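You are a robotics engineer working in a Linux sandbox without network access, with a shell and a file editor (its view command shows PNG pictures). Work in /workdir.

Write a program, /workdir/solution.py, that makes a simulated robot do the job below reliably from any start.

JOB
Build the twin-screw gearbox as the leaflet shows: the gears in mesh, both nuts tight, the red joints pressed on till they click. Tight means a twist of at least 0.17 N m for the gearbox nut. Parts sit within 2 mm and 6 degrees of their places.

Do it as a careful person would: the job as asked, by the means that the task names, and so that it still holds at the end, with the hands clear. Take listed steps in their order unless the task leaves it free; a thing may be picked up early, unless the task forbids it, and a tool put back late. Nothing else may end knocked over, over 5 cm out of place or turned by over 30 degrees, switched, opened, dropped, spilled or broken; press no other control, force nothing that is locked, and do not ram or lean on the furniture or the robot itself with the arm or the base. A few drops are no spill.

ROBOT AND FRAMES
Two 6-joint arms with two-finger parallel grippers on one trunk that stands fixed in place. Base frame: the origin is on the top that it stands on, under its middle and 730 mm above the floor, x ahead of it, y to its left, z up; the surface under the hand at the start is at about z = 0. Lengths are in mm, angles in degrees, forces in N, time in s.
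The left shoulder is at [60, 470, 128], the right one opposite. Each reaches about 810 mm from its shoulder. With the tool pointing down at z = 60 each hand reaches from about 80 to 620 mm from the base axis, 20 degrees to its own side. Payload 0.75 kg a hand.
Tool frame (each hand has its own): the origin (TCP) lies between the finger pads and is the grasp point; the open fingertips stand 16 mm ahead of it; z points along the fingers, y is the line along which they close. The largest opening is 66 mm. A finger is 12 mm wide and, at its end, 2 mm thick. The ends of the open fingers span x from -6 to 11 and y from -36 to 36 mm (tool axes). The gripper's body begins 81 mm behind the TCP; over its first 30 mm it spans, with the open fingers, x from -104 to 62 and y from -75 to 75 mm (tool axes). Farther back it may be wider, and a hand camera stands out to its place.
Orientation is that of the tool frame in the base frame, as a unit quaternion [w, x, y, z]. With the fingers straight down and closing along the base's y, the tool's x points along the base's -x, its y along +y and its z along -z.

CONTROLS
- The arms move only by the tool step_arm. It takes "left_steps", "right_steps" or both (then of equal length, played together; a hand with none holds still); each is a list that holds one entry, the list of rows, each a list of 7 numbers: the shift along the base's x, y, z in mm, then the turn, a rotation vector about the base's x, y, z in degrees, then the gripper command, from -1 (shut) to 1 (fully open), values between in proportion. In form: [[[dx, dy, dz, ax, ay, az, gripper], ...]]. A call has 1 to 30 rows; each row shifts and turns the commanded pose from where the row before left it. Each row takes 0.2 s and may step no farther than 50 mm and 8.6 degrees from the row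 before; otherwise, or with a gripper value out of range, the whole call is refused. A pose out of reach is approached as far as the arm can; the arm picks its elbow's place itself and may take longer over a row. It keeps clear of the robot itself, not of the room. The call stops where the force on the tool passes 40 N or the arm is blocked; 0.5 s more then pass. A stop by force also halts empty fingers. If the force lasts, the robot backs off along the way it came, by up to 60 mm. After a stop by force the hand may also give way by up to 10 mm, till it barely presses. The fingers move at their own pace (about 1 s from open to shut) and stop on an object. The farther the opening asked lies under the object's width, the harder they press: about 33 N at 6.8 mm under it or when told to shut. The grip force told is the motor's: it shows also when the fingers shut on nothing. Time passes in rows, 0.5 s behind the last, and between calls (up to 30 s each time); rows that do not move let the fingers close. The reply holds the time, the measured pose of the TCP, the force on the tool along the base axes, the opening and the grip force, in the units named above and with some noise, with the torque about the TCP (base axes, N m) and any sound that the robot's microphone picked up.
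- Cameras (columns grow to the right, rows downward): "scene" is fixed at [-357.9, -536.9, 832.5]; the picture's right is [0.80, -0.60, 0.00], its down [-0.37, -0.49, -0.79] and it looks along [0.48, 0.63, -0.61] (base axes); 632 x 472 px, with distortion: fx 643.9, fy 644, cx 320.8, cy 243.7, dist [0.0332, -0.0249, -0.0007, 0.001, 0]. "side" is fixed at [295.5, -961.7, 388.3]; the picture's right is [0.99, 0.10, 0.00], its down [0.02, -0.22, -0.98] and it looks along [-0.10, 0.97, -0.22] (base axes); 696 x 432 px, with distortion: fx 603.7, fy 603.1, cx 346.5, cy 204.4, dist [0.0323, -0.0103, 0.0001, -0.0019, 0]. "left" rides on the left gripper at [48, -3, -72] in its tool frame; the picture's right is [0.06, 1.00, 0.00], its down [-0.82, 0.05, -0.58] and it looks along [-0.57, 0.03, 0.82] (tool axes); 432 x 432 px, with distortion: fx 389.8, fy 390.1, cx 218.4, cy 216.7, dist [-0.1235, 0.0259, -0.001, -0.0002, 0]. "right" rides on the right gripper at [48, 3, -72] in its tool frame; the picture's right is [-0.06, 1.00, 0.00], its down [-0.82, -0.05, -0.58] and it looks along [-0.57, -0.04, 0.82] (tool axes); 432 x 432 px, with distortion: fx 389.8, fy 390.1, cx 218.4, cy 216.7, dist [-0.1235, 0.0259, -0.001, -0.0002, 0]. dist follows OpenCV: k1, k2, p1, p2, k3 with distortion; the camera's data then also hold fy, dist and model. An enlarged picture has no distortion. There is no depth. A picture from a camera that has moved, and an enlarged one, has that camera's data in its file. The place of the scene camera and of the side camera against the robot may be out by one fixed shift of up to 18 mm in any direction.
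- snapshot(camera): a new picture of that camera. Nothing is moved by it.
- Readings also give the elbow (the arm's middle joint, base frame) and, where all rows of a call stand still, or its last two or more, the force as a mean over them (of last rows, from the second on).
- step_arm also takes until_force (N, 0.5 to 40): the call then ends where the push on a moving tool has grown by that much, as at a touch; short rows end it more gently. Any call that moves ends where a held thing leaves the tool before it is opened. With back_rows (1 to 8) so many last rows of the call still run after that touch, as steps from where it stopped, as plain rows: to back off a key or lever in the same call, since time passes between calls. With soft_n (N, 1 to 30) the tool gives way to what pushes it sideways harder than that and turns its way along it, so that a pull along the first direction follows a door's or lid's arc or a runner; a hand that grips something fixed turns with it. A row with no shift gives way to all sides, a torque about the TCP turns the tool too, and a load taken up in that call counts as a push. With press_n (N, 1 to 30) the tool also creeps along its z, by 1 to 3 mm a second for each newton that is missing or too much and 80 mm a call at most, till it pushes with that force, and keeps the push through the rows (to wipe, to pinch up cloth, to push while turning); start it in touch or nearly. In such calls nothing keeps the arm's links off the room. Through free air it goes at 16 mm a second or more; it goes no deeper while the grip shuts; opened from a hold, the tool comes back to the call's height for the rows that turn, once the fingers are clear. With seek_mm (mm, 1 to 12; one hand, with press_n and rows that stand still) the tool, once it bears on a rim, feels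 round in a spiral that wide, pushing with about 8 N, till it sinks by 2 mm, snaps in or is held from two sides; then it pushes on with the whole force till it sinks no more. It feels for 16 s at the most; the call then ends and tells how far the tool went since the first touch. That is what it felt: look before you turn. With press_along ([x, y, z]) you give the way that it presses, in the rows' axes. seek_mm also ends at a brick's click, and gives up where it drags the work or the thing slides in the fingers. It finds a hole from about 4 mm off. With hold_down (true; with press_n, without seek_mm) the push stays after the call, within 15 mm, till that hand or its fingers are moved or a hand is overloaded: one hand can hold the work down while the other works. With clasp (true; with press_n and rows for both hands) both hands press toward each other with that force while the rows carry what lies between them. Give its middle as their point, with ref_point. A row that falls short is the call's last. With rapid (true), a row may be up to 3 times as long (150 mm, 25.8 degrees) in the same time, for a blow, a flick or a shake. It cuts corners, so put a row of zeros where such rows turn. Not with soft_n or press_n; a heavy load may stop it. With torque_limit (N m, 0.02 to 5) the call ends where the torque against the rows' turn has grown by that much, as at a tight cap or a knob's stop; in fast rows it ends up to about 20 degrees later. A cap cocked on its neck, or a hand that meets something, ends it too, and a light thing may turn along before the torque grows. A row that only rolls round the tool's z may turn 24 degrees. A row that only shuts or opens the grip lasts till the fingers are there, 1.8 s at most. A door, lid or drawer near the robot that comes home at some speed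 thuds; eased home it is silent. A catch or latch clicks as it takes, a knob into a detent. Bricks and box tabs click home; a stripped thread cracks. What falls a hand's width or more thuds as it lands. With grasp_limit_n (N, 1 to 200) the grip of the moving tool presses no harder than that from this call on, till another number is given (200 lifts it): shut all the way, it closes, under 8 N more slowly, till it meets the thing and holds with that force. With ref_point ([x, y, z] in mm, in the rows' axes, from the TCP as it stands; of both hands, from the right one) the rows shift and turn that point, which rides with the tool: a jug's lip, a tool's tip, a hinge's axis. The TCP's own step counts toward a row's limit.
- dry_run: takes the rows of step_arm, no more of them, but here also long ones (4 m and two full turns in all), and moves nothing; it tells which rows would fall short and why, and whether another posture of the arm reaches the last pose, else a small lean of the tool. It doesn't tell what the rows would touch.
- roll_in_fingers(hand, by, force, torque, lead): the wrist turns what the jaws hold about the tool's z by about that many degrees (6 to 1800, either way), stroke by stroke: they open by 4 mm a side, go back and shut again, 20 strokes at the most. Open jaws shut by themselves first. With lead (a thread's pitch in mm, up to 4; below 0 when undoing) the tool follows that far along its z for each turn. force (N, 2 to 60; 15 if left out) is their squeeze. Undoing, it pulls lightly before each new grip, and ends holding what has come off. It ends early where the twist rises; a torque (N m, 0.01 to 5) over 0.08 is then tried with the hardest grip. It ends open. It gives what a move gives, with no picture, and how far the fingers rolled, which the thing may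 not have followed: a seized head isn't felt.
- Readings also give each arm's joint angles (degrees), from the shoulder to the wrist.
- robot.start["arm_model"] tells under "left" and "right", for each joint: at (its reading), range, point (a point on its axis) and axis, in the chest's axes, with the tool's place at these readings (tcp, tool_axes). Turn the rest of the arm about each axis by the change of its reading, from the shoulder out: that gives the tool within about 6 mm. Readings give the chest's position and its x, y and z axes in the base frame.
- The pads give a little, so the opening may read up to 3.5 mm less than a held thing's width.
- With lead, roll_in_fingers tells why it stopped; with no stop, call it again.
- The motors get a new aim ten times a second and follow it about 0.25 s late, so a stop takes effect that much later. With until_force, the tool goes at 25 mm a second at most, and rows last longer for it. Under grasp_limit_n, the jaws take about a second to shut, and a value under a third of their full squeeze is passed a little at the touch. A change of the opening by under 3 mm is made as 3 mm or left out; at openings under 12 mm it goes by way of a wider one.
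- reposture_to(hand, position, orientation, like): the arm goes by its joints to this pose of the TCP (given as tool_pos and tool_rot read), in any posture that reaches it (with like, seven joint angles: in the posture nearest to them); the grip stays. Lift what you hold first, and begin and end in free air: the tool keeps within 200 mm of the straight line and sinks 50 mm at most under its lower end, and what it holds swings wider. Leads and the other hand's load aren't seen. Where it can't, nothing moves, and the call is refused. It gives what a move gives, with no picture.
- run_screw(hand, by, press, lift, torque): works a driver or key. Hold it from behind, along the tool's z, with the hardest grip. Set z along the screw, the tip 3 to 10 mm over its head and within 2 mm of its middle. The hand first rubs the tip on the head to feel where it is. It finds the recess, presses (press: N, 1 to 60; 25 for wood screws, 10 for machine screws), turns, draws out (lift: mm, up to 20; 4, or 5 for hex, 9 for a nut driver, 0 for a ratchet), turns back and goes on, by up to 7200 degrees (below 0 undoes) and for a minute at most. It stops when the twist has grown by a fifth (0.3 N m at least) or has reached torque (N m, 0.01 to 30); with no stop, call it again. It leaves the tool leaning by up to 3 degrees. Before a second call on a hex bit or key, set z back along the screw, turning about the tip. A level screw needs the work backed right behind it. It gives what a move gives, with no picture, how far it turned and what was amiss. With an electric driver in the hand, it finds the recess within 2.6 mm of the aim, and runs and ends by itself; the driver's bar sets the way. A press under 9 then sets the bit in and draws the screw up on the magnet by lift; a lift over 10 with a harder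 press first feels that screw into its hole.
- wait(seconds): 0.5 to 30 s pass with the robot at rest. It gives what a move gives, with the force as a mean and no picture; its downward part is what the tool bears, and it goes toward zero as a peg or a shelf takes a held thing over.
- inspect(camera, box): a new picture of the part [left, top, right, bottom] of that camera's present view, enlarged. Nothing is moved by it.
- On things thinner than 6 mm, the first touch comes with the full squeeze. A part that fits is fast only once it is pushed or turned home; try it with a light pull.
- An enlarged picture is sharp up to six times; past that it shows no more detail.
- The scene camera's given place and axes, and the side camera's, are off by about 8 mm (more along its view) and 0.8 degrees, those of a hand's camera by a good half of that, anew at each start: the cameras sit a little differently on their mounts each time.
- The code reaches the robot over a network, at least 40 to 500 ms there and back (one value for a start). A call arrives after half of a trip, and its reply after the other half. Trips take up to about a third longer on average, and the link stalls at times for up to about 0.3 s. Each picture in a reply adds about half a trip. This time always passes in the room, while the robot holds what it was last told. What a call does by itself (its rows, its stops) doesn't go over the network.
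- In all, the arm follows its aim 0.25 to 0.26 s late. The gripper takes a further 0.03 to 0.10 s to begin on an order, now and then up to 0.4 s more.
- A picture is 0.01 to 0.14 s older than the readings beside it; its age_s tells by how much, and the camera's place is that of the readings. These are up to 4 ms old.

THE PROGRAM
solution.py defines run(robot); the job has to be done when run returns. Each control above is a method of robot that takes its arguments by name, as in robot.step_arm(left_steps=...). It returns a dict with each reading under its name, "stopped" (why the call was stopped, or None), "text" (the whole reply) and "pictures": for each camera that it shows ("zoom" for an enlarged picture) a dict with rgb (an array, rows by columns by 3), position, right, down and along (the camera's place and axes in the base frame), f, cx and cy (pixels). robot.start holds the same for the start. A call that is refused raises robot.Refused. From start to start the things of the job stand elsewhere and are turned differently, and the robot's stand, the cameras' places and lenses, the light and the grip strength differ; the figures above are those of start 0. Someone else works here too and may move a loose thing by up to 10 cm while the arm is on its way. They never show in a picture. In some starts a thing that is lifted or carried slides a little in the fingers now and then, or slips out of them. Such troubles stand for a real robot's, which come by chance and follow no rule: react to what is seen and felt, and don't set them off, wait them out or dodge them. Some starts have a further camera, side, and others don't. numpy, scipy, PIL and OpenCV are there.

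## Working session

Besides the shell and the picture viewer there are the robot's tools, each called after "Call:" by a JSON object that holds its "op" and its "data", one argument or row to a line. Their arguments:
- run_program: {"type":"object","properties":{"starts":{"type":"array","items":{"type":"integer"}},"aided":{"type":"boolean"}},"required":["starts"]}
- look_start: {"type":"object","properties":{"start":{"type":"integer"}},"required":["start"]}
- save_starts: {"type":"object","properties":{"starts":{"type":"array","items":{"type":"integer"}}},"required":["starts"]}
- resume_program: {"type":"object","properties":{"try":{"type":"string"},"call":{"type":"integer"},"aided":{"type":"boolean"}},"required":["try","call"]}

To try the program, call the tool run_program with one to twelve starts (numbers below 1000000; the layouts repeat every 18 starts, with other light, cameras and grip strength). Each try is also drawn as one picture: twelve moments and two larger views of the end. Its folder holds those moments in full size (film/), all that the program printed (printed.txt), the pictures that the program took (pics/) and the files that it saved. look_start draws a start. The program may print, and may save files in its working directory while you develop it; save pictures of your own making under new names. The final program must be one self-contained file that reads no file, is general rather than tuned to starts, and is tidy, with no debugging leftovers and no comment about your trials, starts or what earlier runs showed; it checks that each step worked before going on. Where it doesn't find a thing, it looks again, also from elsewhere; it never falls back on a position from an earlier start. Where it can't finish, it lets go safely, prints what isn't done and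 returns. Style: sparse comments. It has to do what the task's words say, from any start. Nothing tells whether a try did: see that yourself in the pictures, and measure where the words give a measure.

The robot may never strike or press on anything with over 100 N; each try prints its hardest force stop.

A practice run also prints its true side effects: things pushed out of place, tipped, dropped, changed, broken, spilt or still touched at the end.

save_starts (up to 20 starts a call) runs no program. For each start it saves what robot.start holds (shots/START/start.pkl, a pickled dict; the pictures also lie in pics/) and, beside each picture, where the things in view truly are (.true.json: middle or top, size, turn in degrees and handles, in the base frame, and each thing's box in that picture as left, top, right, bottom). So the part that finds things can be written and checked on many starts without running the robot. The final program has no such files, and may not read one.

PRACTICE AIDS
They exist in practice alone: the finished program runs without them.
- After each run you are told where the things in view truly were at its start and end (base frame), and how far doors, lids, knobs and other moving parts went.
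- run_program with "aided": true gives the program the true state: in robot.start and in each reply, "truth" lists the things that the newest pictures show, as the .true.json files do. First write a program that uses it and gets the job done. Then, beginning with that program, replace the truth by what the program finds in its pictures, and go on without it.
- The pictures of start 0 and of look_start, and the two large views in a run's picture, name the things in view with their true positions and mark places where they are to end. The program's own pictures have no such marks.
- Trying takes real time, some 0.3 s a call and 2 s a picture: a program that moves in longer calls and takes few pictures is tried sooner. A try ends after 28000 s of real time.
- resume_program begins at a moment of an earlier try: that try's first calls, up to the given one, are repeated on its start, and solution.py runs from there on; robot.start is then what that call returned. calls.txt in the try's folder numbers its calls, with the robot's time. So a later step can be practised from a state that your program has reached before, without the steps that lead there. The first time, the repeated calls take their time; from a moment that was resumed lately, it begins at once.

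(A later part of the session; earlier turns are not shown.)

```bash
cd /workdir && ls && wc -l src/*.py
```

```text
basecases.pkl
dbg.py
dev.py
exp1.py
exp2.py
exp3.py
exp4.py
explib.py
fing.pkl
logs.py
mk.sh
mont.py
old
pics
runs
shots
show_truth.py
solution.py
src
start0
survey_data.py
t_base.py
t_blob.py
t_cal.py
t_exam.py
t_f0.py
t_fake.py
t_fing.py
t_moves.py
t_play.py
t_sag.py
t_shape.py
t_spot.py
t_x.py
v0.py
vs.pkl
vs2.pkl
  106 src/a_geometry.py
  239 src/b_vision.py
  102 src/c_shapes.py
  255 src/d_arm.py
  194 src/e_table.py
  111 src/f_plan.py
  188 src/g_look.py
  115 src/h_handle.py
   96 src/i_build.py
 1406 total
```

```bash
cd /workdir && cat src/a_geometry.py src/b_vision.py src/c_shapes.py
```

```text
"""Builds the twin-screw gearbox in the order of its leaflet.

Poses are 4 x 4 matrices; twists are [x, y, z in mm, rotation vector in degrees].
"""
import itertools
from collections import namedtuple

import cv2
import numpy as np
from scipy.spatial import ConvexHull, cKDTree
from scipy.spatial.transform import Rotation

RAD = np.pi / 180
X, Y, Z = np.eye(3)


class Failed(Exception):
    """A step did not work."""


# ---------------------------------------------------------------- geometry

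def norm(v):
    return float(np.linalg.norm(v))


def unit(v):
    return np.asarray(v, float) / max(norm(v), 1e-12)


def wrap(angle, period=360):
    return (angle + period / 2) % period - period / 2


def angle_between(a, b):
    return np.arccos(np.clip(unit(a) @ unit(b), -1, 1)) / RAD


def pose(rotation=np.eye(3), position=(0, 0, 0)):
    T = np.eye(4)
    T[:3, :3], T[:3, 3] = rotation, position
    return T


def shift(*position):
    return pose(position=np.ravel(position))


def turn(axis, angle=1.0, about=(0, 0, 0)):
    R = cv2.Rodrigues(np.asarray(axis, float) * angle * RAD)[0]
    return pose(R, about - R @ about)


def inv(T):
    return pose(T[:3, :3].T, -T[:3, :3].T @ T[:3, 3])


def apply(T, points):
    return np.asarray(points, float) @ T[:3, :3].T + T[:3, 3]


def motion(twist, about):
    return shift(twist[:3]) @ turn(twist[3:], about=about)


def moved(T, twist):
    return motion(twist, T[:3, 3]) @ T


def difference(A, B):
    """The twist that takes B to A."""
    return np.r_[A[:3, 3] - B[:3, 3], Rotation.from_matrix(A[:3, :3] @ B[:3, :3].T).as_rotvec() / RAD]


def transfer(offset):
    """Turns twists about one point into twists about a point at this offset from it."""
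    M = np.eye(6)
    M[:3, 3:] = np.cross(np.eye(3), offset).T * RAD
    return M


def nearest_rotation(M):
    left, _, right = np.linalg.svd(M)
    return left @ right


def aligned(T, axis):
    """T with its z turned the shortest way onto axis."""
    normal = np.cross(T[:3, 2], axis)
    normal = unit(normal) if norm(normal) > 1e-9 else T[:3, 0]
    return turn(normal, angle_between(T[:3, 2], axis), T[:3, 3]) @ T


def heading(v):
    return np.arctan2(v[1], v[0]) / RAD


def spread(mm, degrees, frame=np.eye(4)):
    """Standard deviations along and about the axes of a frame, as columns of twists."""
    sd = np.r_[np.broadcast_to(mm, 3), np.broadcast_to(degrees, 3)]
    return (np.kron(np.eye(2), frame[:3, :3]) * sd)[:, sd > 0]


DOWN = turn(Y, 180)


# ---------------------------------------------------------------- fitting shapes to pictures

def hull(corners):
    return np.unique(ConvexHull(corners).equations.round(6), axis=0)


def box_corners(low, high):
    return np.array(list(itertools.product(*zip(low, high))), float)


class Shape:
    """Visible edges (lines, rings, rod outlines) and the solids (rods, drums, blocks) that hide them.

    A ring is (x, y, z, radius, depth under the face); rods and drums are (x, y, z0, z1, radius).
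    """

    def __init__(self, lines=(), rings=(), rods=(), drums=(), blocks=()):
        self.lines = np.array(lines, float).reshape(-1, 2, 3)
        self.rings, self.rods = list(rings), list(rods)
        self.drums = list(rods) + list(drums)
        self.blocks = [hull(corners) for corners in blocks]

    def edges(self, eye, scale):
        """Points on the edges, their tangents and their depths under a face; scale is px per mm at 1 mm."""
        lines = list(self.lines)
        for x, y, z0, z1, r in self.rods:
            facing = np.arctan2(eye[1] - y, eye[0] - x)
            half = np.arccos(min(1, r / max(np.hypot(eye[0] - x, eye[1] - y), 1e-6)))
            for a in (facing - half, facing + half):
                lines.append(np.array([[x + r * np.cos(a), y + r * np.sin(a), z] for z in (z0, z1)]))
        a, b = np.array(lines).reshape(-1, 2, 3).transpose(1, 0, 2)
        ray = (a + b) / 2 - eye
        counts = (np.linalg.norm(np.cross(b - a, ray), axis=1) * scale / (ray * ray).sum(1)).clip(1, 250).astype(int)
        line = np.repeat(np.arange(len(a)), counts)
        share = (np.arange(len(line)) - (np.cumsum(counts) - counts)[line] + 0.5) / counts[line]
        span = (b - a)[line]
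        out = [np.c_[a[line] + share[:, None] * span, span / np.linalg.norm(span, axis=1, keepdims=True), 0 * share]]
        for x, y, z, r, depth in self.rings:
            n = int(np.clip(2 * np.pi * r * scale / norm(eye - (x, y, z)), 8, 200))
            a = np.arange(n) * 2 * np.pi / n
            out.append(np.c_[x + r * np.cos(a), y + r * np.sin(a), z + 0 * a, -np.sin(a), np.cos(a), 0 * a, depth + 0 * a])
        out = np.vstack(out)
        return out[:, :3], out[:, 3:6], out[:, 6]

    def hides(self, points, eye, margin):
        """Which points lie behind the solids, these grown by margin."""
        d = eye - points + 1e-7
        hidden = np.zeros(len(points), bool)
        for x, y, z0, z1, r in self.drums:
            p = points[:, :2] - (x, y)
            a, b = (d[:, :2] ** 2).sum(1), (p * d[:, :2]).sum(1)
            disc = b * b - a * ((p * p).sum(1) - (r + margin) ** 2)
            root = np.sqrt(np.maximum(disc, 0))
            ends = (np.array([[z0 - margin], [z1 + margin]]) - points[:, 2]) / d[:, 2]
            enter, leave = np.maximum((-b - root) / a, ends.min(0)), np.minimum((-b + root) / a, ends.max(0))
            hidden |= (enter < leave) & (leave > 0) & (enter < 1)
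        for planes in self.blocks:
            rate = d @ planes[:, :3].T + 1e-12
            t = (margin - planes[:, 3] - points @ planes[:, :3].T) / rate
            hidden |= np.where(rate < 0, t, 0).max(1).clip(0) < np.where(rate > 0, t, 1).min(1).clip(None, 1)
        return hidden

    def distance(self, points):
        """How far the points lie outside the solids."""
        out = [(points @ planes[:, :3].T + planes[:, 3]).max(1) for planes in self.blocks]
        for x, y, z0, z1, r in self.drums:
            gaps = np.c_[np.hypot(*(points[:, :2] - (x, y)).T) - r, abs(points[:, 2] - (z0 + z1) / 2) - (z1 - z0) / 2]
            out.append(np.hypot(*gaps.clip(0).T) + gaps.max(1).clip(None, 0))
        return np.min(out, 0)


Body = namedtuple('Body', 'shape pose')
Fit = namedtuple('Fit', 'motion score count information')


class View:
    """An undistorted picture with its camera's pose and its oriented edge points."""

    def __init__(self, picture, camera, fingers=()):
        self.rgb, self.camera, self.fingers = picture['rgb'], camera, list(fingers)
        self.f, self.centre = picture['f'], np.array([picture['cx'], picture['cy']])
        self.size = np.array(self.rgb.shape[1::-1])
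        self.find_edges()

    def find_edges(self):
        image = cv2.GaussianBlur(self.rgb.astype(np.float32), (0, 0), 0.9)
        image += 0.6 * (cv2.GaussianBlur(image, (0, 0), 0.7) - cv2.GaussianBlur(image.mean(2), (0, 0), 0.7)[..., None])
        gx, gy = cv2.Scharr(image, -1, 1, 0) / 32, cv2.Scharr(image, -1, 0, 1) / 32
        a, b = (gx * gx - gy * gy).sum(2), 2 * (gx * gy).sum(2)
        strength, angle = np.sqrt(np.hypot(a, b)), np.arctan2(b, a) / 2
        floor = max(1.6, 2.8 * np.percentile(strength, 35))
        grid = np.mgrid[:self.size[1], :self.size[0]][::-1].astype(np.float32)
        step = np.array([np.cos(angle), np.sin(angle)])
        before, after = (cv2.remap(strength, *(grid + s * step), cv2.INTER_LINEAR) for s in (-1, 1))
        peak = (strength > floor) & (strength >= before) & (strength > after)
        peak[:2], peak[-2:], peak[:, :2], peak[:, -2:] = False, False, False, False
        offset = 0.5 * (before - after)[peak] / (before - 2 * strength + after)[peak]
        self.points = (grid[:, peak] + offset * step[:, peak]).T
        self.normals = step[:, peak].T
        self.weights = strength[peak] ** 2 / (strength[peak] ** 2 + (1.5 * floor) ** 2)
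        self.trees, self.maps = {}, {}

    def project(self, points):
        q = (points - self.camera[:3, 3]) @ self.camera[:3, :3]
        return q[..., :2] / np.maximum(q[..., 2:], 1) * self.f + self.centre

    def rays(self, pixels):
        q = (np.asarray(pixels) - self.centre) / self.f
        return np.concatenate([q, np.ones_like(q[..., :1])], -1) @ self.camera[:3, :3].T

    def on_plane(self, pixels, height):
        d, eye = self.rays(pixels), self.camera[:3, 3]
        return eye + d * (height - eye[2]) / np.minimum(d[..., 2:], -1e-3)

    def inside(self, pixels, border=3):
        return ((pixels > border) & (pixels < self.size - 1 - border)).all(-1)

    def hidden(self, points, bodies, margin=-0.15):
        out = np.zeros(len(points), bool)
        for shape, T in bodies:
            out |= shape.hides(apply(inv(T), points), apply(inv(T), self.camera[:3, 3]), margin)
        return out

    def outline(self, bodies, others=(), border=3):
        """The bodies' edge points that this picture should show, with their tangents."""
        out = []
        for shape, T in bodies:
            points, tangents, depth = shape.edges(apply(inv(T), self.camera[:3, 3]), self.f / 4)
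            out.append(np.c_[apply(T, points), tangents @ T[:3, :3].T, apply(T, points + np.outer(depth, Z))])
        out = np.vstack(out)
        out = out[self.inside(self.project(out[:, :3]), border)]
        out = out[~self.hidden(out[:, 6:], [*bodies, *others]) & ~self.hidden(out[:, :3], self.fingers, 0.4)]
        out = out[np.linspace(0, len(out) - 1, min(len(out), 700)).astype(int)]
        return out[:, :3], out[:, 3:6]

    def linearise(self, points, tangents, about):
        """Pixels, edge normals, and the pixels' rates for a twist about a point."""
        R = self.camera[:3, :3]
        q = (points - self.camera[:3, 3]) @ R
        depth = np.maximum(q[:, 2:], 1)
        rate = (R.T[:2] - (q[:, :2] / depth)[..., None] * R[:, 2]) * (self.f / depth)[..., None]
        along = np.einsum('nij,nj->ni', rate, tangents)
        normals = along[:, ::-1] * (-1, 1) / (np.linalg.norm(along, axis=1, keepdims=True) + 1e-9)
        rate = np.concatenate([rate, np.cross((points - about)[:, None], rate) * RAD], 2)
        return q[:, :2] / depth * self.f + self.centre, normals, rate

    def match(self, pixels, normals, sigma):
        """For each model point: how far off the like-turned edges near it lie, and how well they support it."""
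        def key(p, n):
            return np.c_[p, (2 + 2 * sigma) * np.c_[n[:, 0] ** 2 - n[:, 1] ** 2, 2 * n[:, 0] * n[:, 1]]]
        if len(self.points) < 10:
            return np.zeros(len(pixels)), np.zeros(len(pixels))
        if sigma not in self.trees:
            self.trees[sigma] = cKDTree(key(self.points, self.normals))
        distance, near = self.trees[sigma].query(key(pixels, normals), 4, distance_upper_bound=3 * sigma + 2)
        near = near % len(self.points)
        offset = ((self.points[near] - pixels[:, None]) * normals[:, None]).sum(2)
        weight = self.weights[near] * np.exp(-0.5 * ((offset / sigma) ** 2 + (distance / (1.5 * sigma + 1.5)) ** 2))
        return (weight * offset).sum(1) / (weight.sum(1) + 1e-9), weight.max(1)

    def edge_maps(self, cell):
        """One blurred map of the edges for each of eight directions."""
        if cell not in self.maps:
            maps = np.zeros((8, *(self.size[::-1] / cell + 2).astype(int)), np.float32)
            u, v = np.rint(self.points / cell).astype(int).T
            turned = np.floor(np.arctan2(self.normals[:, 1], self.normals[:, 0]) / np.pi * 8).astype(int)
            for side in (0, 1):
                np.maximum.at(maps, ((turned + side) % 8, v, u), self.weights)
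            maps = np.array([cv2.GaussianBlur(cv2.dilate(m, np.ones((2, 2))), (0, 0), 1.2) for m in maps])
            self.maps[cell] = maps - maps.mean(0)
        return self.maps[cell]

    def best_shifts(self, pixels, normals, covariance, blur, count):
        """The shifts in the picture at which most model points come to lie on like-turned edges."""
        cell = blur / 1.5
        reach = np.minimum(3.2 * np.sqrt(np.diag(covariance)) / cell + 1, 90).astype(int)
        maps = np.pad(self.edge_maps(cell), ((0, 0), (2 * reach[1],) * 2, (2 * reach[0],) * 2))
        score = np.zeros(2 * reach[::-1] + 1, np.float32)
        turned = np.rint(np.arctan2(normals[:, 1], normals[:, 0]) / np.pi * 8).astype(int) % 8
        for (u, v), k in zip(np.rint(pixels / cell + 0.5).astype(int) + reach, turned):
            patch = maps[k, max(v, 0):v + score.shape[0], max(u, 0):u + score.shape[1]]
            if patch.shape == score.shape:
                score += patch
        shifts = (np.mgrid[:score.shape[0], :score.shape[1]][::-1].transpose(1, 2, 0) - reach) * cell
        score *= np.exp(-0.02 * (shifts @ np.linalg.inv(covariance) * shifts).sum(2))
        peaks = score >= cv2.dilate(score, np.ones((5, 5)))
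        return shifts[peaks][np.argsort(-score[peaks])[:count]]


def fit(views, bodies, modes, others=(), about=None, tries=8):
    """The rigid motion, within the spread `modes`, that lays the bodies' edges on those in the pictures."""
    about = bodies[0].pose[:3, 3] if about is None else about
    random, k = np.random.default_rng(0), modes.shape[1]

    def carry(M, points, tangents):
        return apply(M, points), tangents @ M[:3, :3].T

    def outlines(a, border=3):
        M = motion(modes @ a, about)
        return [carry(inv(M), *v.outline([Body(s, M @ T) for s, T in bodies], others, border)) for v in views]

    def descend(a, samples, sigmas):
        for sigma in sigmas:
            M, centre = motion(modes @ a, about), about + (modes @ a)[:3]
            H, g, support = np.zeros((6, 6)), np.zeros(6), []
            for view, sample in zip(views, samples):
                pixels, normals, rate = view.linearise(*carry(M, *sample), centre)
                offset, weight = view.match(pixels, normals, sigma)
                J = np.einsum('ni,nij->nj', normals, rate)
                H += (J.T * weight) @ J / (4 * sigma ** 2)
                g += (J.T * weight) @ offset / (4 * sigma ** 2)
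                support.append(weight)
            step = np.linalg.solve(modes.T @ H @ modes + np.eye(k), modes.T @ g - a)
            a = a + step * (1.4 if sigma > 1 else 1)
        return a, np.concatenate(support), H

    samples = outlines(np.zeros(k), -60)
    lead, sample = max(zip(views, samples), key=lambda pair: len(pair[1][0]))
    if len(sample[0]) < 8:
        return Fit(np.eye(4), 0.0, 0, np.zeros((6, 6)))
    rate = lead.linearise(*sample, about)[2]
    mean = rate.mean(0) @ modes
    covariance = mean @ mean.T + np.eye(2)
    gain = mean.T @ np.linalg.inv(covariance)
    free = np.eye(k) - gain @ mean
    _, warps, ways = np.linalg.svd(((rate @ modes - mean) @ free).reshape(-1, k) / np.sqrt(len(rate)), full_matrices=False)
    blur = float(np.clip(np.round(norm(warps) * 0.4), 2, 5))
    starts = [np.zeros(k)]
    for n, share in enumerate([0, *np.linspace(-2.8, 2.8, tries if warps[0] > 1 else 0)]):
        a = free @ ways.T @ np.r_[share, random.normal(size=k - 1) * 0.7 * (n > 0)]
        shifted, normals, _ = lead.linearise(*carry(motion(modes @ a, about), *sample), about)
        starts += [a + gain @ offset for offset in lead.best_shifts(shifted, normals, covariance, blur, 1 if n else 3)]
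    schedule = [blur] * 3 + [s for s in (4.0, 3.0, 3.0, 2.0, 2.0) if s < blur] + [1.4, 1.4, 1.0, 1.0]
    a = max((descend(a, samples, schedule) for a in starts), key=lambda f: f[1].sum() - f[0] @ f[0])[0]
    for sigmas in ([1.4, 1.0, 1.0], [0.7] * 3):
        a, support, H = descend(a, outlines(a), sigmas)
    return Fit(motion(modes @ a, about), float(support.mean()) if len(support) else 0.0, len(support), H)


# ---------------------------------------------------------------- the shapes of things

TIP, PAD = 16.0, 4.0    # the fingertips' z and their middle's x in the tool frame
PLATE, HOLES, PINS, STUDS = 74.0, 42.0, 10.5, 84.0


def finger_section(side, back):
    return [(x, side * y, TIP - back) for x in (PAD + 5.05 + 0.204 * back, PAD - 5.05 - 0.32 * back)
            for y in (0.078 * back, 1.5 + 0.42 * back)]


def finger_shape(side):
    tip, root = finger_section(side, 0), finger_section(side, 70)
    return Shape(lines=[(tip[0], tip[2]), (tip[0], tip[1]), *zip(tip[:3], root)], blocks=[tip + root])


def rectangle(x, y, z, corner):
    return [((s * x, corner - y, z), (s * x, y - corner, z)) for s in (-1, 1)] + \
           [((corner - x, s * y, z), (x - corner, s * y, z)) for s in (-1, 1)]


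def base_shape():
    rings, rods = [], []
    blocks = [box_corners((-26, -98, PLATE - 6), (26, 98, PLATE)), box_corners((-40, -108, 0), (40, 108, 8))]
    for s in (-1, 1):
        rings += [(0, s * HOLES, PLATE, 6.5, 0), (0, s * PINS, 81.4, 5.5, 0), (0, s * PINS, 99, 2.2, 0),
                  (0, s * STUDS, 122.2, 1.9, 0), (0, s * STUDS, PLATE, 2.8, 0)]
        rods += [(0, s * PINS, PLATE, 81.4, 5.5), (0, s * PINS, 81.4, 98.3, 2.85), (0, s * STUDS, PLATE, 121.4, 2.8)]
        blocks.append(box_corners((-22, s * 78, 8), (22, s * 95, PLATE - 6)))
    return Shape(rectangle(26, 98, PLATE, 4) + rectangle(40, 108, 8, 4), rings, rods, [(0, 0, 20, PLATE - 6, 16)], blocks)


def teeth(count, z, flank):
    """The outline of a gear's face; a flank is a list of (radius, half thickness) from root to tip."""
    tooth = [(r, -t, z) for r, t in flank] + [(r, t, z) for r, t in flank[::-1]]
    lines = [line for line in itertools.pairwise(tooth) if norm(np.subtract(*line)) > 0.1]
    return [apply(turn(Z, 360 * k / count), line) for k in range(count) for line in lines]


def turned(rods, rings, drums=(), lines=()):
    """A round part from its rods and drums (z0, z1, radius) and its rings (z, radius, depth under the face)."""
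    return Shape(lines, *([(0, 0, *item) for item in items] for items in (rings, rods, drums)))


def bar_shape():
    holes = [(s * x, 0, 8, r, 0) for s in (-1, 1) for x, r in ((HOLES, 6.25), (STUDS, 3.6))]
    return Shape(rectangle(97, 13, 7.8, 5) + rectangle(97, 13, 0.2, 5), holes, blocks=[box_corners((-97, -13, 0.2), (97, 13, 7.8))])


def lying(height, lean=90):
    return shift(0, 0, height) @ turn(Y, lean)


class Kind:
    """A kind of part. Its frame lies in its lower end as built in, with z up.

    tint and area tell it from others; rests are the ways it can lie on the table, the likeliest first;
    the fingers hold it at z = grip, where it is `width` wide; its looks repeat after `period` degrees.
    """

    def __init__(self, name, shape, size, tint, area, rests, grip, width, period=0, two_way=False):
        self.name, self.shape, self.tint, self.area = name, shape, np.array(tint), area
        self.grip, self.width, self.period, self.two_way = grip, width, period, two_way
        self.radius, self.height = size
        self.middle = np.array([0, 0, self.height / 2])
        self.rests = [shift(*-apply(rest, self.middle)[:2], 0) @ rest for rest in rests]
        rims = [(r * np.cos(a), r * np.sin(a), z) for _, _, z0, z1, r in shape.drums for z in (z0, z1) for a in np.arange(8) * 45 * RAD]
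        self.corners = np.array(rims or [(x, y, z) for x in np.linspace(-97, 97, 9) for y in (-13, 13) for z in (0, 8)])


FINGERS = {side: finger_shape(side) for side in (-1, 1)}
BASE = base_shape()
UPRIGHT = np.eye(4)
BUSH = Kind(
    'bush', turned([(0.6, 7.3, 5.97), (7.3, 14.7, 8.5)], [(0.6, 5.97, 0), (7.3, 8.5, 0), (14.7, 8.5, 0), (15, 4, 0), (14.2, 3.2, 0.8),
                                                         (0, 4, 0), (0.8, 3.2, -0.8)]),
    (8.5, 15), (0.46, -0.34, -0.3), 350, [UPRIGHT, lying(15, 180), lying(8.5)], 12, 17)
LARGE_GEAR = Kind(
    'large gear', turned([(1, 14, 3), (24, 31.4, 7), (32, 63, 3)], [(1, 3, 0), (24, 7, 0), (31.4, 7, 0), (32, 6.4, 0), (63, 3, 0), (64, 2, 0)],
                         [(14, 24, 20.8)], teeth(28, 24, [(19.05, 1.35), (20.85, 0.91), (22.3, 0.3)]) + teeth(28, 14, [(21, 0.9), (22.3, 0.3)])),
    (22.3, 64), (0.19, 0.07, 0.25), 1700, [UPRIGHT, lying(1.6, 36), lying(44, 121)], 46, 6, 360 / 28)
SMALL_GEAR = Kind(
    'small gear', turned([], [(11, 3.96, 0), (10.2, 3.16, 0.8), (11, 8.65, 0), (0, 3.96, 0)], [(0, 11, 10.5)],
                         teeth(14, 11, [(8.65, 1), (10.5, 0.86), (11.88, 0.28)]) + teeth(14, 0, [(10.7, 0.86), (11.88, 0.28)])),
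    (11.9, 11), (0.23, -0.21, -0.1), 490, [UPRIGHT, lying(11.7)], 6.5, 23.3, 360 / 14, True)
SLEEVE = Kind(
    'sleeve', turned([(0.2, 27.7, 7.47)], [(0, 7.47, 0), (27.7, 7.47, 0), (28.1, 4.15, 0), (27.2, 3.33, 0.9), (0, 4.15, 0)]),
    (7.5, 28), (0.09, 0.10, -1.24), 340, [UPRIGHT, lying(7.5)], 18, 15, 0, True)
BAR = Kind('bar', bar_shape(), (97, 8), (-0.25, 0.66, -0.4), 5000, [shift(0, 0, 13), UPRIGHT], 4, 26, 180, True)
NUT = Kind(
    'nut', turned([(0, 4, 7)], [(0, 7, 0), (13, 3.3, 0), (0, 3.3, 0)], [(4, 13, 12.1)],
                  [line for z in (4, 13) for line in teeth(30, z, [(12.03, 1.26), (12.6, 0)])]),
    (12.5, 13), (0.15, 0.15, 0.2), 560, [UPRIGHT, lying(13, 180), lying(12.4)], 8, 25, 12)
JOINT = Kind(
    'joint', turned([(0.3, 14.5, 7.5), (16, 19, 4.3), (20.5, 29, 7.5)],
                    [(0, 4, 0), (0.8, 3.16, -0.8), (0.3, 7.5, 0), (12, 7.5, 0), (16, 6, 0), (19, 6, 0), (29, 7.5, 0), (30, 6.5, 0)],
                    [(14.5, 16, 6), (19, 20.5, 6), (29, 30, 6.5)]),
    (7.5, 30), (0.96, 0.02, -0.75), 650, [lying(7.5), UPRIGHT, lying(30, 180)], 24.5, 15)
KINDS = [BUSH, LARGE_GEAR, SMALL_GEAR, SLEEVE, BAR, NUT, JOINT]
OTHER_TINTS = np.array([(0.33, -0.17, 0.05), (0.37, -0.05, -1.05)])    # wood, brown plugs
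```

```bash
cd /workdir && cat src/d_arm.py src/f_plan.py
```

```text
# ---------------------------------------------------------------- arms

JOINTS = [0, 1, 3, 4, 5, 6]
POSTURES = np.array([[-170, 170], [-42, 66], [14, 160], [-100, 100], [12, 121], [-168, 168]])
ERROR_SPREAD = np.array([30, 30, 12, .3, .3, 2] + [1, 1, 1.5, 3, 3, 3] + [.01, .7, .7, 1.5, 1.5, .01] + [1, 1, 1.5, .4, .4, .4])
SLACK = np.diag([.5, .5, .5, .15, .15, .15]) ** 2


class Linkage:
    """An arm's kinematics as its motors read them."""

    def __init__(self, model, chest):
        self.rest = np.array(model['at'])[JOINTS]
        self.axes = np.array([unit(model['axis'][j]) for j in JOINTS])
        self.points = np.array(model['point'])[JOINTS] + chest
        self.tool = pose(nearest_rotation(np.array(model['tool_axes']).T), np.array(model['tcp']) + chest)

    def chain(self, q):
        """The tool's pose, and each joint's axis and a point on it."""
        T, axes, points = np.eye(4), np.empty((6, 3)), np.empty((6, 3))
        for j in range(6):
            axes[j], points[j] = T[:3, :3] @ self.axes[j], T[:3, :3] @ self.points[j] + T[:3, 3]
            T = T @ turn(self.axes[j], q[j] - self.rest[j], self.points[j])
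        return T @ self.tool, axes, points


def joint_twists(T, axes, points):
    return np.c_[np.cross(axes, T[:3, 3] - points) * RAD, axes].T


def solve_joints(chain, target, q):
    """Joint angles near q that give the target pose, or None."""
    scale = np.r_[1, 1, 1, 3, 3, 3]
    for _ in range(20):
        T, axes, points = chain(q)
        error = difference(target, T) * scale
        if norm(error) < 0.02:
            return q
        J = joint_twists(T, axes, points) * scale[:, None]
        step = np.linalg.solve(J.T @ J + 0.003 * np.eye(6), J.T @ error)
        q = q + step / max(1, abs(step).max() / 25)
    return None


def opening_command(width):
    return float(np.clip(width / 33 - 1, -1, 1))


def camera_pose(picture):
    return pose(nearest_rotation(np.c_[picture['right'], picture['down'], picture['along']]), picture['position'])


class Arm:
    """One arm: where it truly is, and how to move it in spite of its joints' friction."""

    def __init__(self, robot, name):
        self.robot, self.name = robot, name
        self.linkage = Linkage(robot.start['arm_model'][name], np.array(robot.start['chest position']))
        self.errors, self.covariance, self.sightings = np.zeros(24), np.diag(ERROR_SPREAD ** 2), []
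        self.read(robot.start)
        self.given_mount = inv(self.linkage.chain(self.q)[0]) @ camera_pose(robot.start['pictures'][name])
        self.mount = self.given_mount
        self.lens = robot.start['pictures'][name]
        self.command, self.grip, self.load = self.q, 1.0, None
        # in free air command = q + play, and the play lies within the friction's dead band
        self.play, self.band = np.zeros(6), np.array([.18, .55, .3, .12, .2, .1])

    def read(self, reply):
        w, x, y, z = reply[self.name + '_tool_rot']
        told = pose(Rotation.from_quat([x, y, z, w]).as_matrix(), reply[self.name + '_tool_pos'])
        self.update_joints(told, np.array(reply[self.name + '_joint angles'])[JOINTS])
        self.width, self.force = reply[self.name + '_gripper_width'], np.array(reply[self.name + '_contact_force'])
        self.reply = reply

    def update_joints(self, told, near):
        q = solve_joints(self.linkage.chain, told, near)
        self.q = near if q is None else q

    # ---- calibration

    def levers(self, q):
        T, axes, points = self.linkage.chain(q)
        return np.cross(axes, apply(T, (0, 0, -100)) - points)[:, 2] / 300

    def chain(self, q):
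        """Like Linkage.chain, with the errors of the stand, the joints' zeros, their sag and the flange."""
        stand, zeros, sag, flange = self.errors.reshape(4, 6)
        T, axes, points = self.linkage.chain(q + zeros + sag * self.levers(q))
        S = motion(stand, self.linkage.points[0])
        return S @ T @ motion(flange, np.zeros(3)), axes @ S[:3, :3].T, apply(S, points)

    def sensitivity(self, q):
        T, axes, points = self.chain(q)
        J = joint_twists(T, axes, points)
        return T, np.hstack([transfer(T[:3, 3] - points[0]), J, J * self.levers(q), np.kron(np.eye(2), T[:3, :3])])

    def doubt(self, about):
        """The spread of the hand's true pose, as twists about a point."""
        T, J = self.sensitivity(self.q)
        return transfer(about - T[:3, 3]) @ np.linalg.cholesky(J @ self.covariance @ J.T + 2 * SLACK)

    def learn(self, seen, about):
        """Takes in a fit of something fixed, which shows where the hand truly is."""
        tool = inv(seen.motion) @ self.tool
        away = transfer(tool[:3, 3] - about)
        noise = away @ np.linalg.inv(seen.information + 1e-4 * np.eye(6)) @ away.T
        self.sightings.append((self.q, tool, np.linalg.inv(4 * noise + SLACK)))
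        for rounds in range(4):
            H, g = np.diag(ERROR_SPREAD ** -2), -self.errors * ERROR_SPREAD ** -2
            for q, tool, W in self.sightings:
                T, J = self.sensitivity(q)
                miss = difference(tool, T)
                W = W / (1 + (rounds > 1) * (miss @ W @ miss) / 25)
                H, g = H + J.T @ W @ J, g + J.T @ W @ miss
            self.covariance = np.linalg.inv(H)
            self.errors = self.errors + self.covariance @ g

    def anchor(self):
        """Lays the world's frame so that this arm stands where it is said to; returns the change of frame."""
        stand = motion(self.errors[:6], self.linkage.points[0])
        change = inv(motion(self.errors[:6] * (1, 1, 0, 0, 0, 1), self.linkage.points[0]))
        self.errors[:6] = difference(change @ stand @ shift(self.linkage.points[0]), shift(self.linkage.points[0]))
        self.sightings = [(q, change @ tool, weight) for q, tool, weight in self.sightings]
        return change

    @property
    def tool(self):
        return self.chain(self.q)[0]

    @property
    def shoulder(self):
        return self.chain(self.q)[2][1]

    # ---- looking

    def fingers(self, tool, width):
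        return [Body(shape, tool @ shift(0, side * width / 2, 0)) for side, shape in FINGERS.items()]

    def view(self, picture, q, width):
        tool = self.chain(q)[0]
        return View(picture, tool @ self.mount, self.fingers(tool, width))

    def picture(self, points=None, least=72):
        """A new picture of the hand's camera, enlarged on the points if there are any."""
        size = np.array(self.lens['rgb'].shape[1::-1])
        low, side = np.zeros(2), size.min()
        if points is not None:
            ahead = apply(inv(self.tool @ self.mount), points)
            pixels = ahead[:, :2] / np.maximum(ahead[:, 2:], 1) * self.lens['f'] + (self.lens['cx'], self.lens['cy'])
            pixels = pixels.clip(0, size)
            side = np.clip(np.ptp(pixels, axis=0).max(), least, side)
            low = ((pixels.min(0) + pixels.max(0) - side) / 2).clip(0, size - side)
        box = [int(v) for v in (*low, *(low + side))]
        picture = self.robot.inspect(camera=self.name, box=box)['pictures']['zoom']
        self.update_joints(camera_pose(picture) @ inv(self.given_mount), self.q)
        return picture

    def look(self, points=None, least=72):
        picture = self.picture(points, least)
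        return self.view(picture, self.q, self.width)

    def find_mount(self):
        """Finds from the open fingers in its picture how the camera sits on the hand."""
        view = View(self.picture(), self.given_mount)
        seen = fit([view], self.fingers(np.eye(4), self.width), spread(5, 0.4), about=np.zeros(3), tries=30)
        if seen.score > 0.65:
            self.mount = inv(seen.motion) @ self.given_mount
        return seen.score > 0.65

    # ---- moving

    def joints_for(self, T, near=None):
        """The joint angles for a true tool pose, or None where it is out of reach."""
        if near is None:
            wrist = apply(T, (0, 0, -200)) - self.shoulder
            if not 150 < norm(wrist) < 602:
                return None
            near = np.array([0.0, 15, 80, 0, 85, 0])
            start, axes, points = self.chain(near)
            swing = wrap(heading(wrist) - heading(start[:3, 3] - points[0]))
            near[0] = swing * np.sign(axes[0, 2])
            near[5] = wrap(heading(aligned(T, -Z)[:3, 0]) - heading(start[:3, 0]) - swing) * np.sign(axes[5, 2])
        q = solve_joints(self.chain, T, near)
        if q is None:
            return None
        q = wrap(q)
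        return q if ((q > POSTURES[:, 0]) & (q < POSTURES[:, 1])).all() else None

    def send(self, commands, stride=36, **options):
        """Runs the commanded pose through a list of joint angles; returns why it stopped, if it did."""
        rows = []
        for a, b in zip([self.command, *commands], commands):
            for count in itertools.count(int(abs(b - a).max() / 7) + 1):
                poses = [self.linkage.chain(q)[0] for q in np.linspace(a, b, count + 1)]
                steps = [difference(B, A) for A, B in zip(poses, poses[1:])]
                if all(norm(step[:3]) < stride and norm(step[3:]) < 8 for step in steps):
                    break
            rows += [[*step.tolist(), self.grip] for step in steps]
        for first in range(0, len(rows), 30):
            self.read(self.robot.step_arm(**{self.name + '_steps': [rows[first:first + 30]]}, **options))
            if self.reply['stopped']:
                self.command = self.q
                return self.reply['stopped']
        self.command = commands[-1]
        return None

    def commands_for(self, waypoints):
        """Commands that lead the joints through the waypoints, taking up the play at each reversal."""
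        commands, play, at = [], self.play, self.q
        for q in waypoints:
            taken_up = np.where(abs(q - at) > 0.06, np.sign(q - at) * self.band, play)
            if abs(taken_up - play).max() > 0.3 and abs(q - at).max() > 0.8:
                commands.append(at + taken_up)
            commands.append(q + taken_up)
            play, at = taken_up, q
        return commands, play

    def follow(self, waypoints, **options):
        """Moves through free air, and learns from where the joints come to rest."""
        before, (commands, play) = self.q, self.commands_for(waypoints)
        stopped = self.send(commands, **options)
        if stopped:
            self.play = np.zeros(6)
            raise Failed(f'the {self.name} arm was stopped: {stopped}')
        short = (waypoints[-1] - self.q) * np.sign(play)
        if abs(waypoints[-1] - before).max() < 4 and len(waypoints) == 1:
            reversed_ = (play * self.play < 0) & (abs(self.q - before) > 0.1)
            self.band = (self.band + 0.15 * reversed_ * short.clip(-.6, .6)).clip(0.03, 1.5)
        stuck = abs(self.q - before) < 0.1
        self.play = np.where(stuck & (short > 0), play * 0.9, play)
        self.command = self.q + self.play

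    def line_to(self, T, spacing=20):
        """Waypoints on the straight line to T."""
        start, waypoints = self.tool, [self.q]
        way = difference(T, start)
        count = int(max(norm(way[:3]) / spacing, norm(way[3:]) / 10)) + 1
        for share in np.arange(1, count + 1) / count:
            waypoints.append(solve_joints(self.chain, moved(start, way * share), waypoints[-1]))
            if waypoints[-1] is None:
                raise Failed(f'the {self.name} arm does not reach')
        return waypoints[1:]

    def move_to(self, T, within=None, **options):
        self.follow(self.line_to(T), **options)
        for _ in range(5):
            if within is None or norm(difference(T, self.tool)[:3]) < within:
                break
            self.follow(self.line_to(T))

    def set_opening(self, width, **options):
        self.grip = opening_command(width)
        self.read(self.robot.step_arm(**{self.name + '_steps': [[[0, 0, 0, 0, 0, 0, self.grip]]]}, **options))


# ---------------------------------------------------------------- choosing poses and ways

def tool_turn(yaw, tilt=0):
    """Fingers down; a tilt above 0 points them toward the camera's side."""
    return turn(Z, yaw) @ DOWN @ turn(Y, tilt)


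HAND = np.array([(54, 0, -80, 15), (0, -55, -100, 24), (0, 0, -100, 28), (0, 55, -100, 24), (-84, 0, -128, 27),
                 (-45, 0, -138, 18), (0, 0, -145, 38), (0, 0, -200, 42)], float)
FINGER_POINTS = np.array([[[*np.add(a, b) / 2, 0.12 * back] for back in (0, 4, 9, 16, 25, 37, 52, 70)
                           for a, b in itertools.combinations_with_replacement(finger_section(side, back), 2)]
                          for side in (-1, 1)])
FINGER_POINTS[..., 3] *= 0.3


class Planner:
    """Chooses postures and ways that keep the arms clear of the scene."""

    def __init__(self, scene):
        self.scene = scene

    def spheres(self, arm, q, width):
        T, _, joints = arm.chain(q)
        local = [HAND] + [points + (0, side * width / 2, 0, 0) for side, points in zip((-1, 1), FINGER_POINTS)]
        local = np.vstack(local)
        forearm = np.linspace(joints[2], joints[4], 5)
        return np.r_[np.c_[apply(T, local[:, :3]), local[:, 3]], np.c_[forearm, np.full(5, 38)]], T

    def room(self, arm, postures, width=None, spare=None, loaded=True):
        """The least gap between the arm and anything else at each of the postures, up to 60 mm."""
        balls, gaps = [], []
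        for q in postures:
            spheres, T = self.spheres(arm, q, arm.width if width is None else width)
            gaps.append((spheres[:, 2] - spheres[:, 3] + 30 * (spheres[:, 3] < 5)).min())
            if arm.load and loaded:
                spheres = np.r_[spheres, np.pad(apply(T @ arm.load.hold, arm.load.kind.corners), ((0, 0), (0, 1)))]
            balls.append(spheres)
        balls = np.vstack(balls)
        gap = self.scene.distance(balls[:, :3], spare) - balls[:, 3]
        return np.minimum(gap.reshape(len(postures), -1).min(1), gaps).clip(None, 60)

    def best_posture(self, arm, choices, wanted, **options):
        """Of (cost, tool pose, tag) choices the cheapest that is in reach and has room: (cost, q, tag), or None."""
        best = None
        for cost, T, tag in sorted(choices, key=lambda choice: choice[0]):
            if best and cost >= best[0]:
                break
            q = arm.joints_for(T)
            if q is None:
                continue
            gap = self.room(arm, [q], **options)[0]
            cost += max(0, wanted - gap) / wanted * 10 + max(0, abs(q[5]) - 110) / 20 + max(0, 24 - q[2]) / 3
            if gap > 0 and (not best or cost < best[0]):
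                best = cost, q, tag
        return best

    def raised(self, arm, q, height):
        """A posture like q with the tool at least at that height, drawn in as far as that needs."""
        T = arm.chain(q)[0]
        inward = unit((arm.shoulder - T[:3, 3]) * (1, 1, 0))
        for back in (0, 20, 40, 70, 100, 140, 180, -40, -80, -130):
            higher = arm.joints_for(shift(Z * max(0, height - T[2, 3]) + inward * back) @ T, q)
            if higher is not None and higher[2] > 25 and higher[1] > -15:
                return higher
        return q

    def travel(self, arm, goal):
        """Goes to a posture by the lowest way that has room."""
        ends = self.room(arm, [arm.q, goal]).clip(None, 22) - 2
        best = None
        for height in (0, 110, 150, 190, 230, 270, 320):
            way = [arm.q, self.raised(arm, arm.q, height), self.raised(arm, goal, height), goal] if height else [arm.q, goal]
            steps = np.vstack([np.linspace(a, b, int((abs(b - a) / (2.5, 2.5, 3, 6, 6, 10)).max()) + 2) for a, b in zip(way, way[1:])])
            places = np.array([arm.linkage.chain(q)[0][:3, 3] for q in steps])
            away = np.linalg.norm(places[:, None] - places[[0, -1]], axis=2)
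            spare = (self.room(arm, steps) - np.minimum((ends + 0.1 * away).min(1), 20)).min()
            if not best or spare > best[0]:
                best = spare, way
            if spare >= 0:
                break
        arm.follow(best[1][1:])

    def aimed(self, arm, target, distance, T):
        """The tool's pose, turned like T, from which its camera has the target well in view."""
        camera = T @ arm.mount
        return shift(target - apply(camera, distance * unit((0, -0.14, 1)))) @ T

    def blind(self, arm, T, target):
        """The share of the target's surroundings that the base hides from the camera at a tool pose."""
        eye, points = apply(T, arm.mount[:3, 3]), target + box_corners((-12, -12, 0), (12, 12, 10))
        if self.scene.base is None:
            return 0
        to_base = inv(self.scene.base)
        return BASE.hides(apply(to_base, points), apply(to_base, eye), 1).mean()

    def viewpoint(self, arm, target, distance, avoid=None, best_tilt=30):
        """A posture for a look at the target; `avoid` is a place from which it has been looked at."""
        choices = []
        for yaw, tilt, share in itertools.product(range(0, 360, 30), (30, 15, 0, -15), (1, 0.8, 1.3)):
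            T = self.aimed(arm, target, distance * share, tool_turn(yaw, tilt))
            cost = abs(best_tilt - tilt) / 5 + 15 * abs(1 - share) + angle_between(T[:3, 0], arm.tool[:3, 0]) / 45
            if avoid is not None:
                cost += max(0, 1 - norm(apply(T, arm.mount[:3, 3]) - avoid) / (0.6 * distance)) * 12
            choices.append((cost + 25 * self.blind(arm, T, target), T, None))
        return self.best_posture(arm, choices, 40)

    def park(self, arm):
        swing = 15 * np.sign(arm.shoulder[1]) * (arm.name == 'left')
        self.travel(arm, arm.joints_for(turn(Z, -swing, arm.shoulder) @ shift(*arm.shoulder[:2] + (250, 0), 320) @ DOWN))
```

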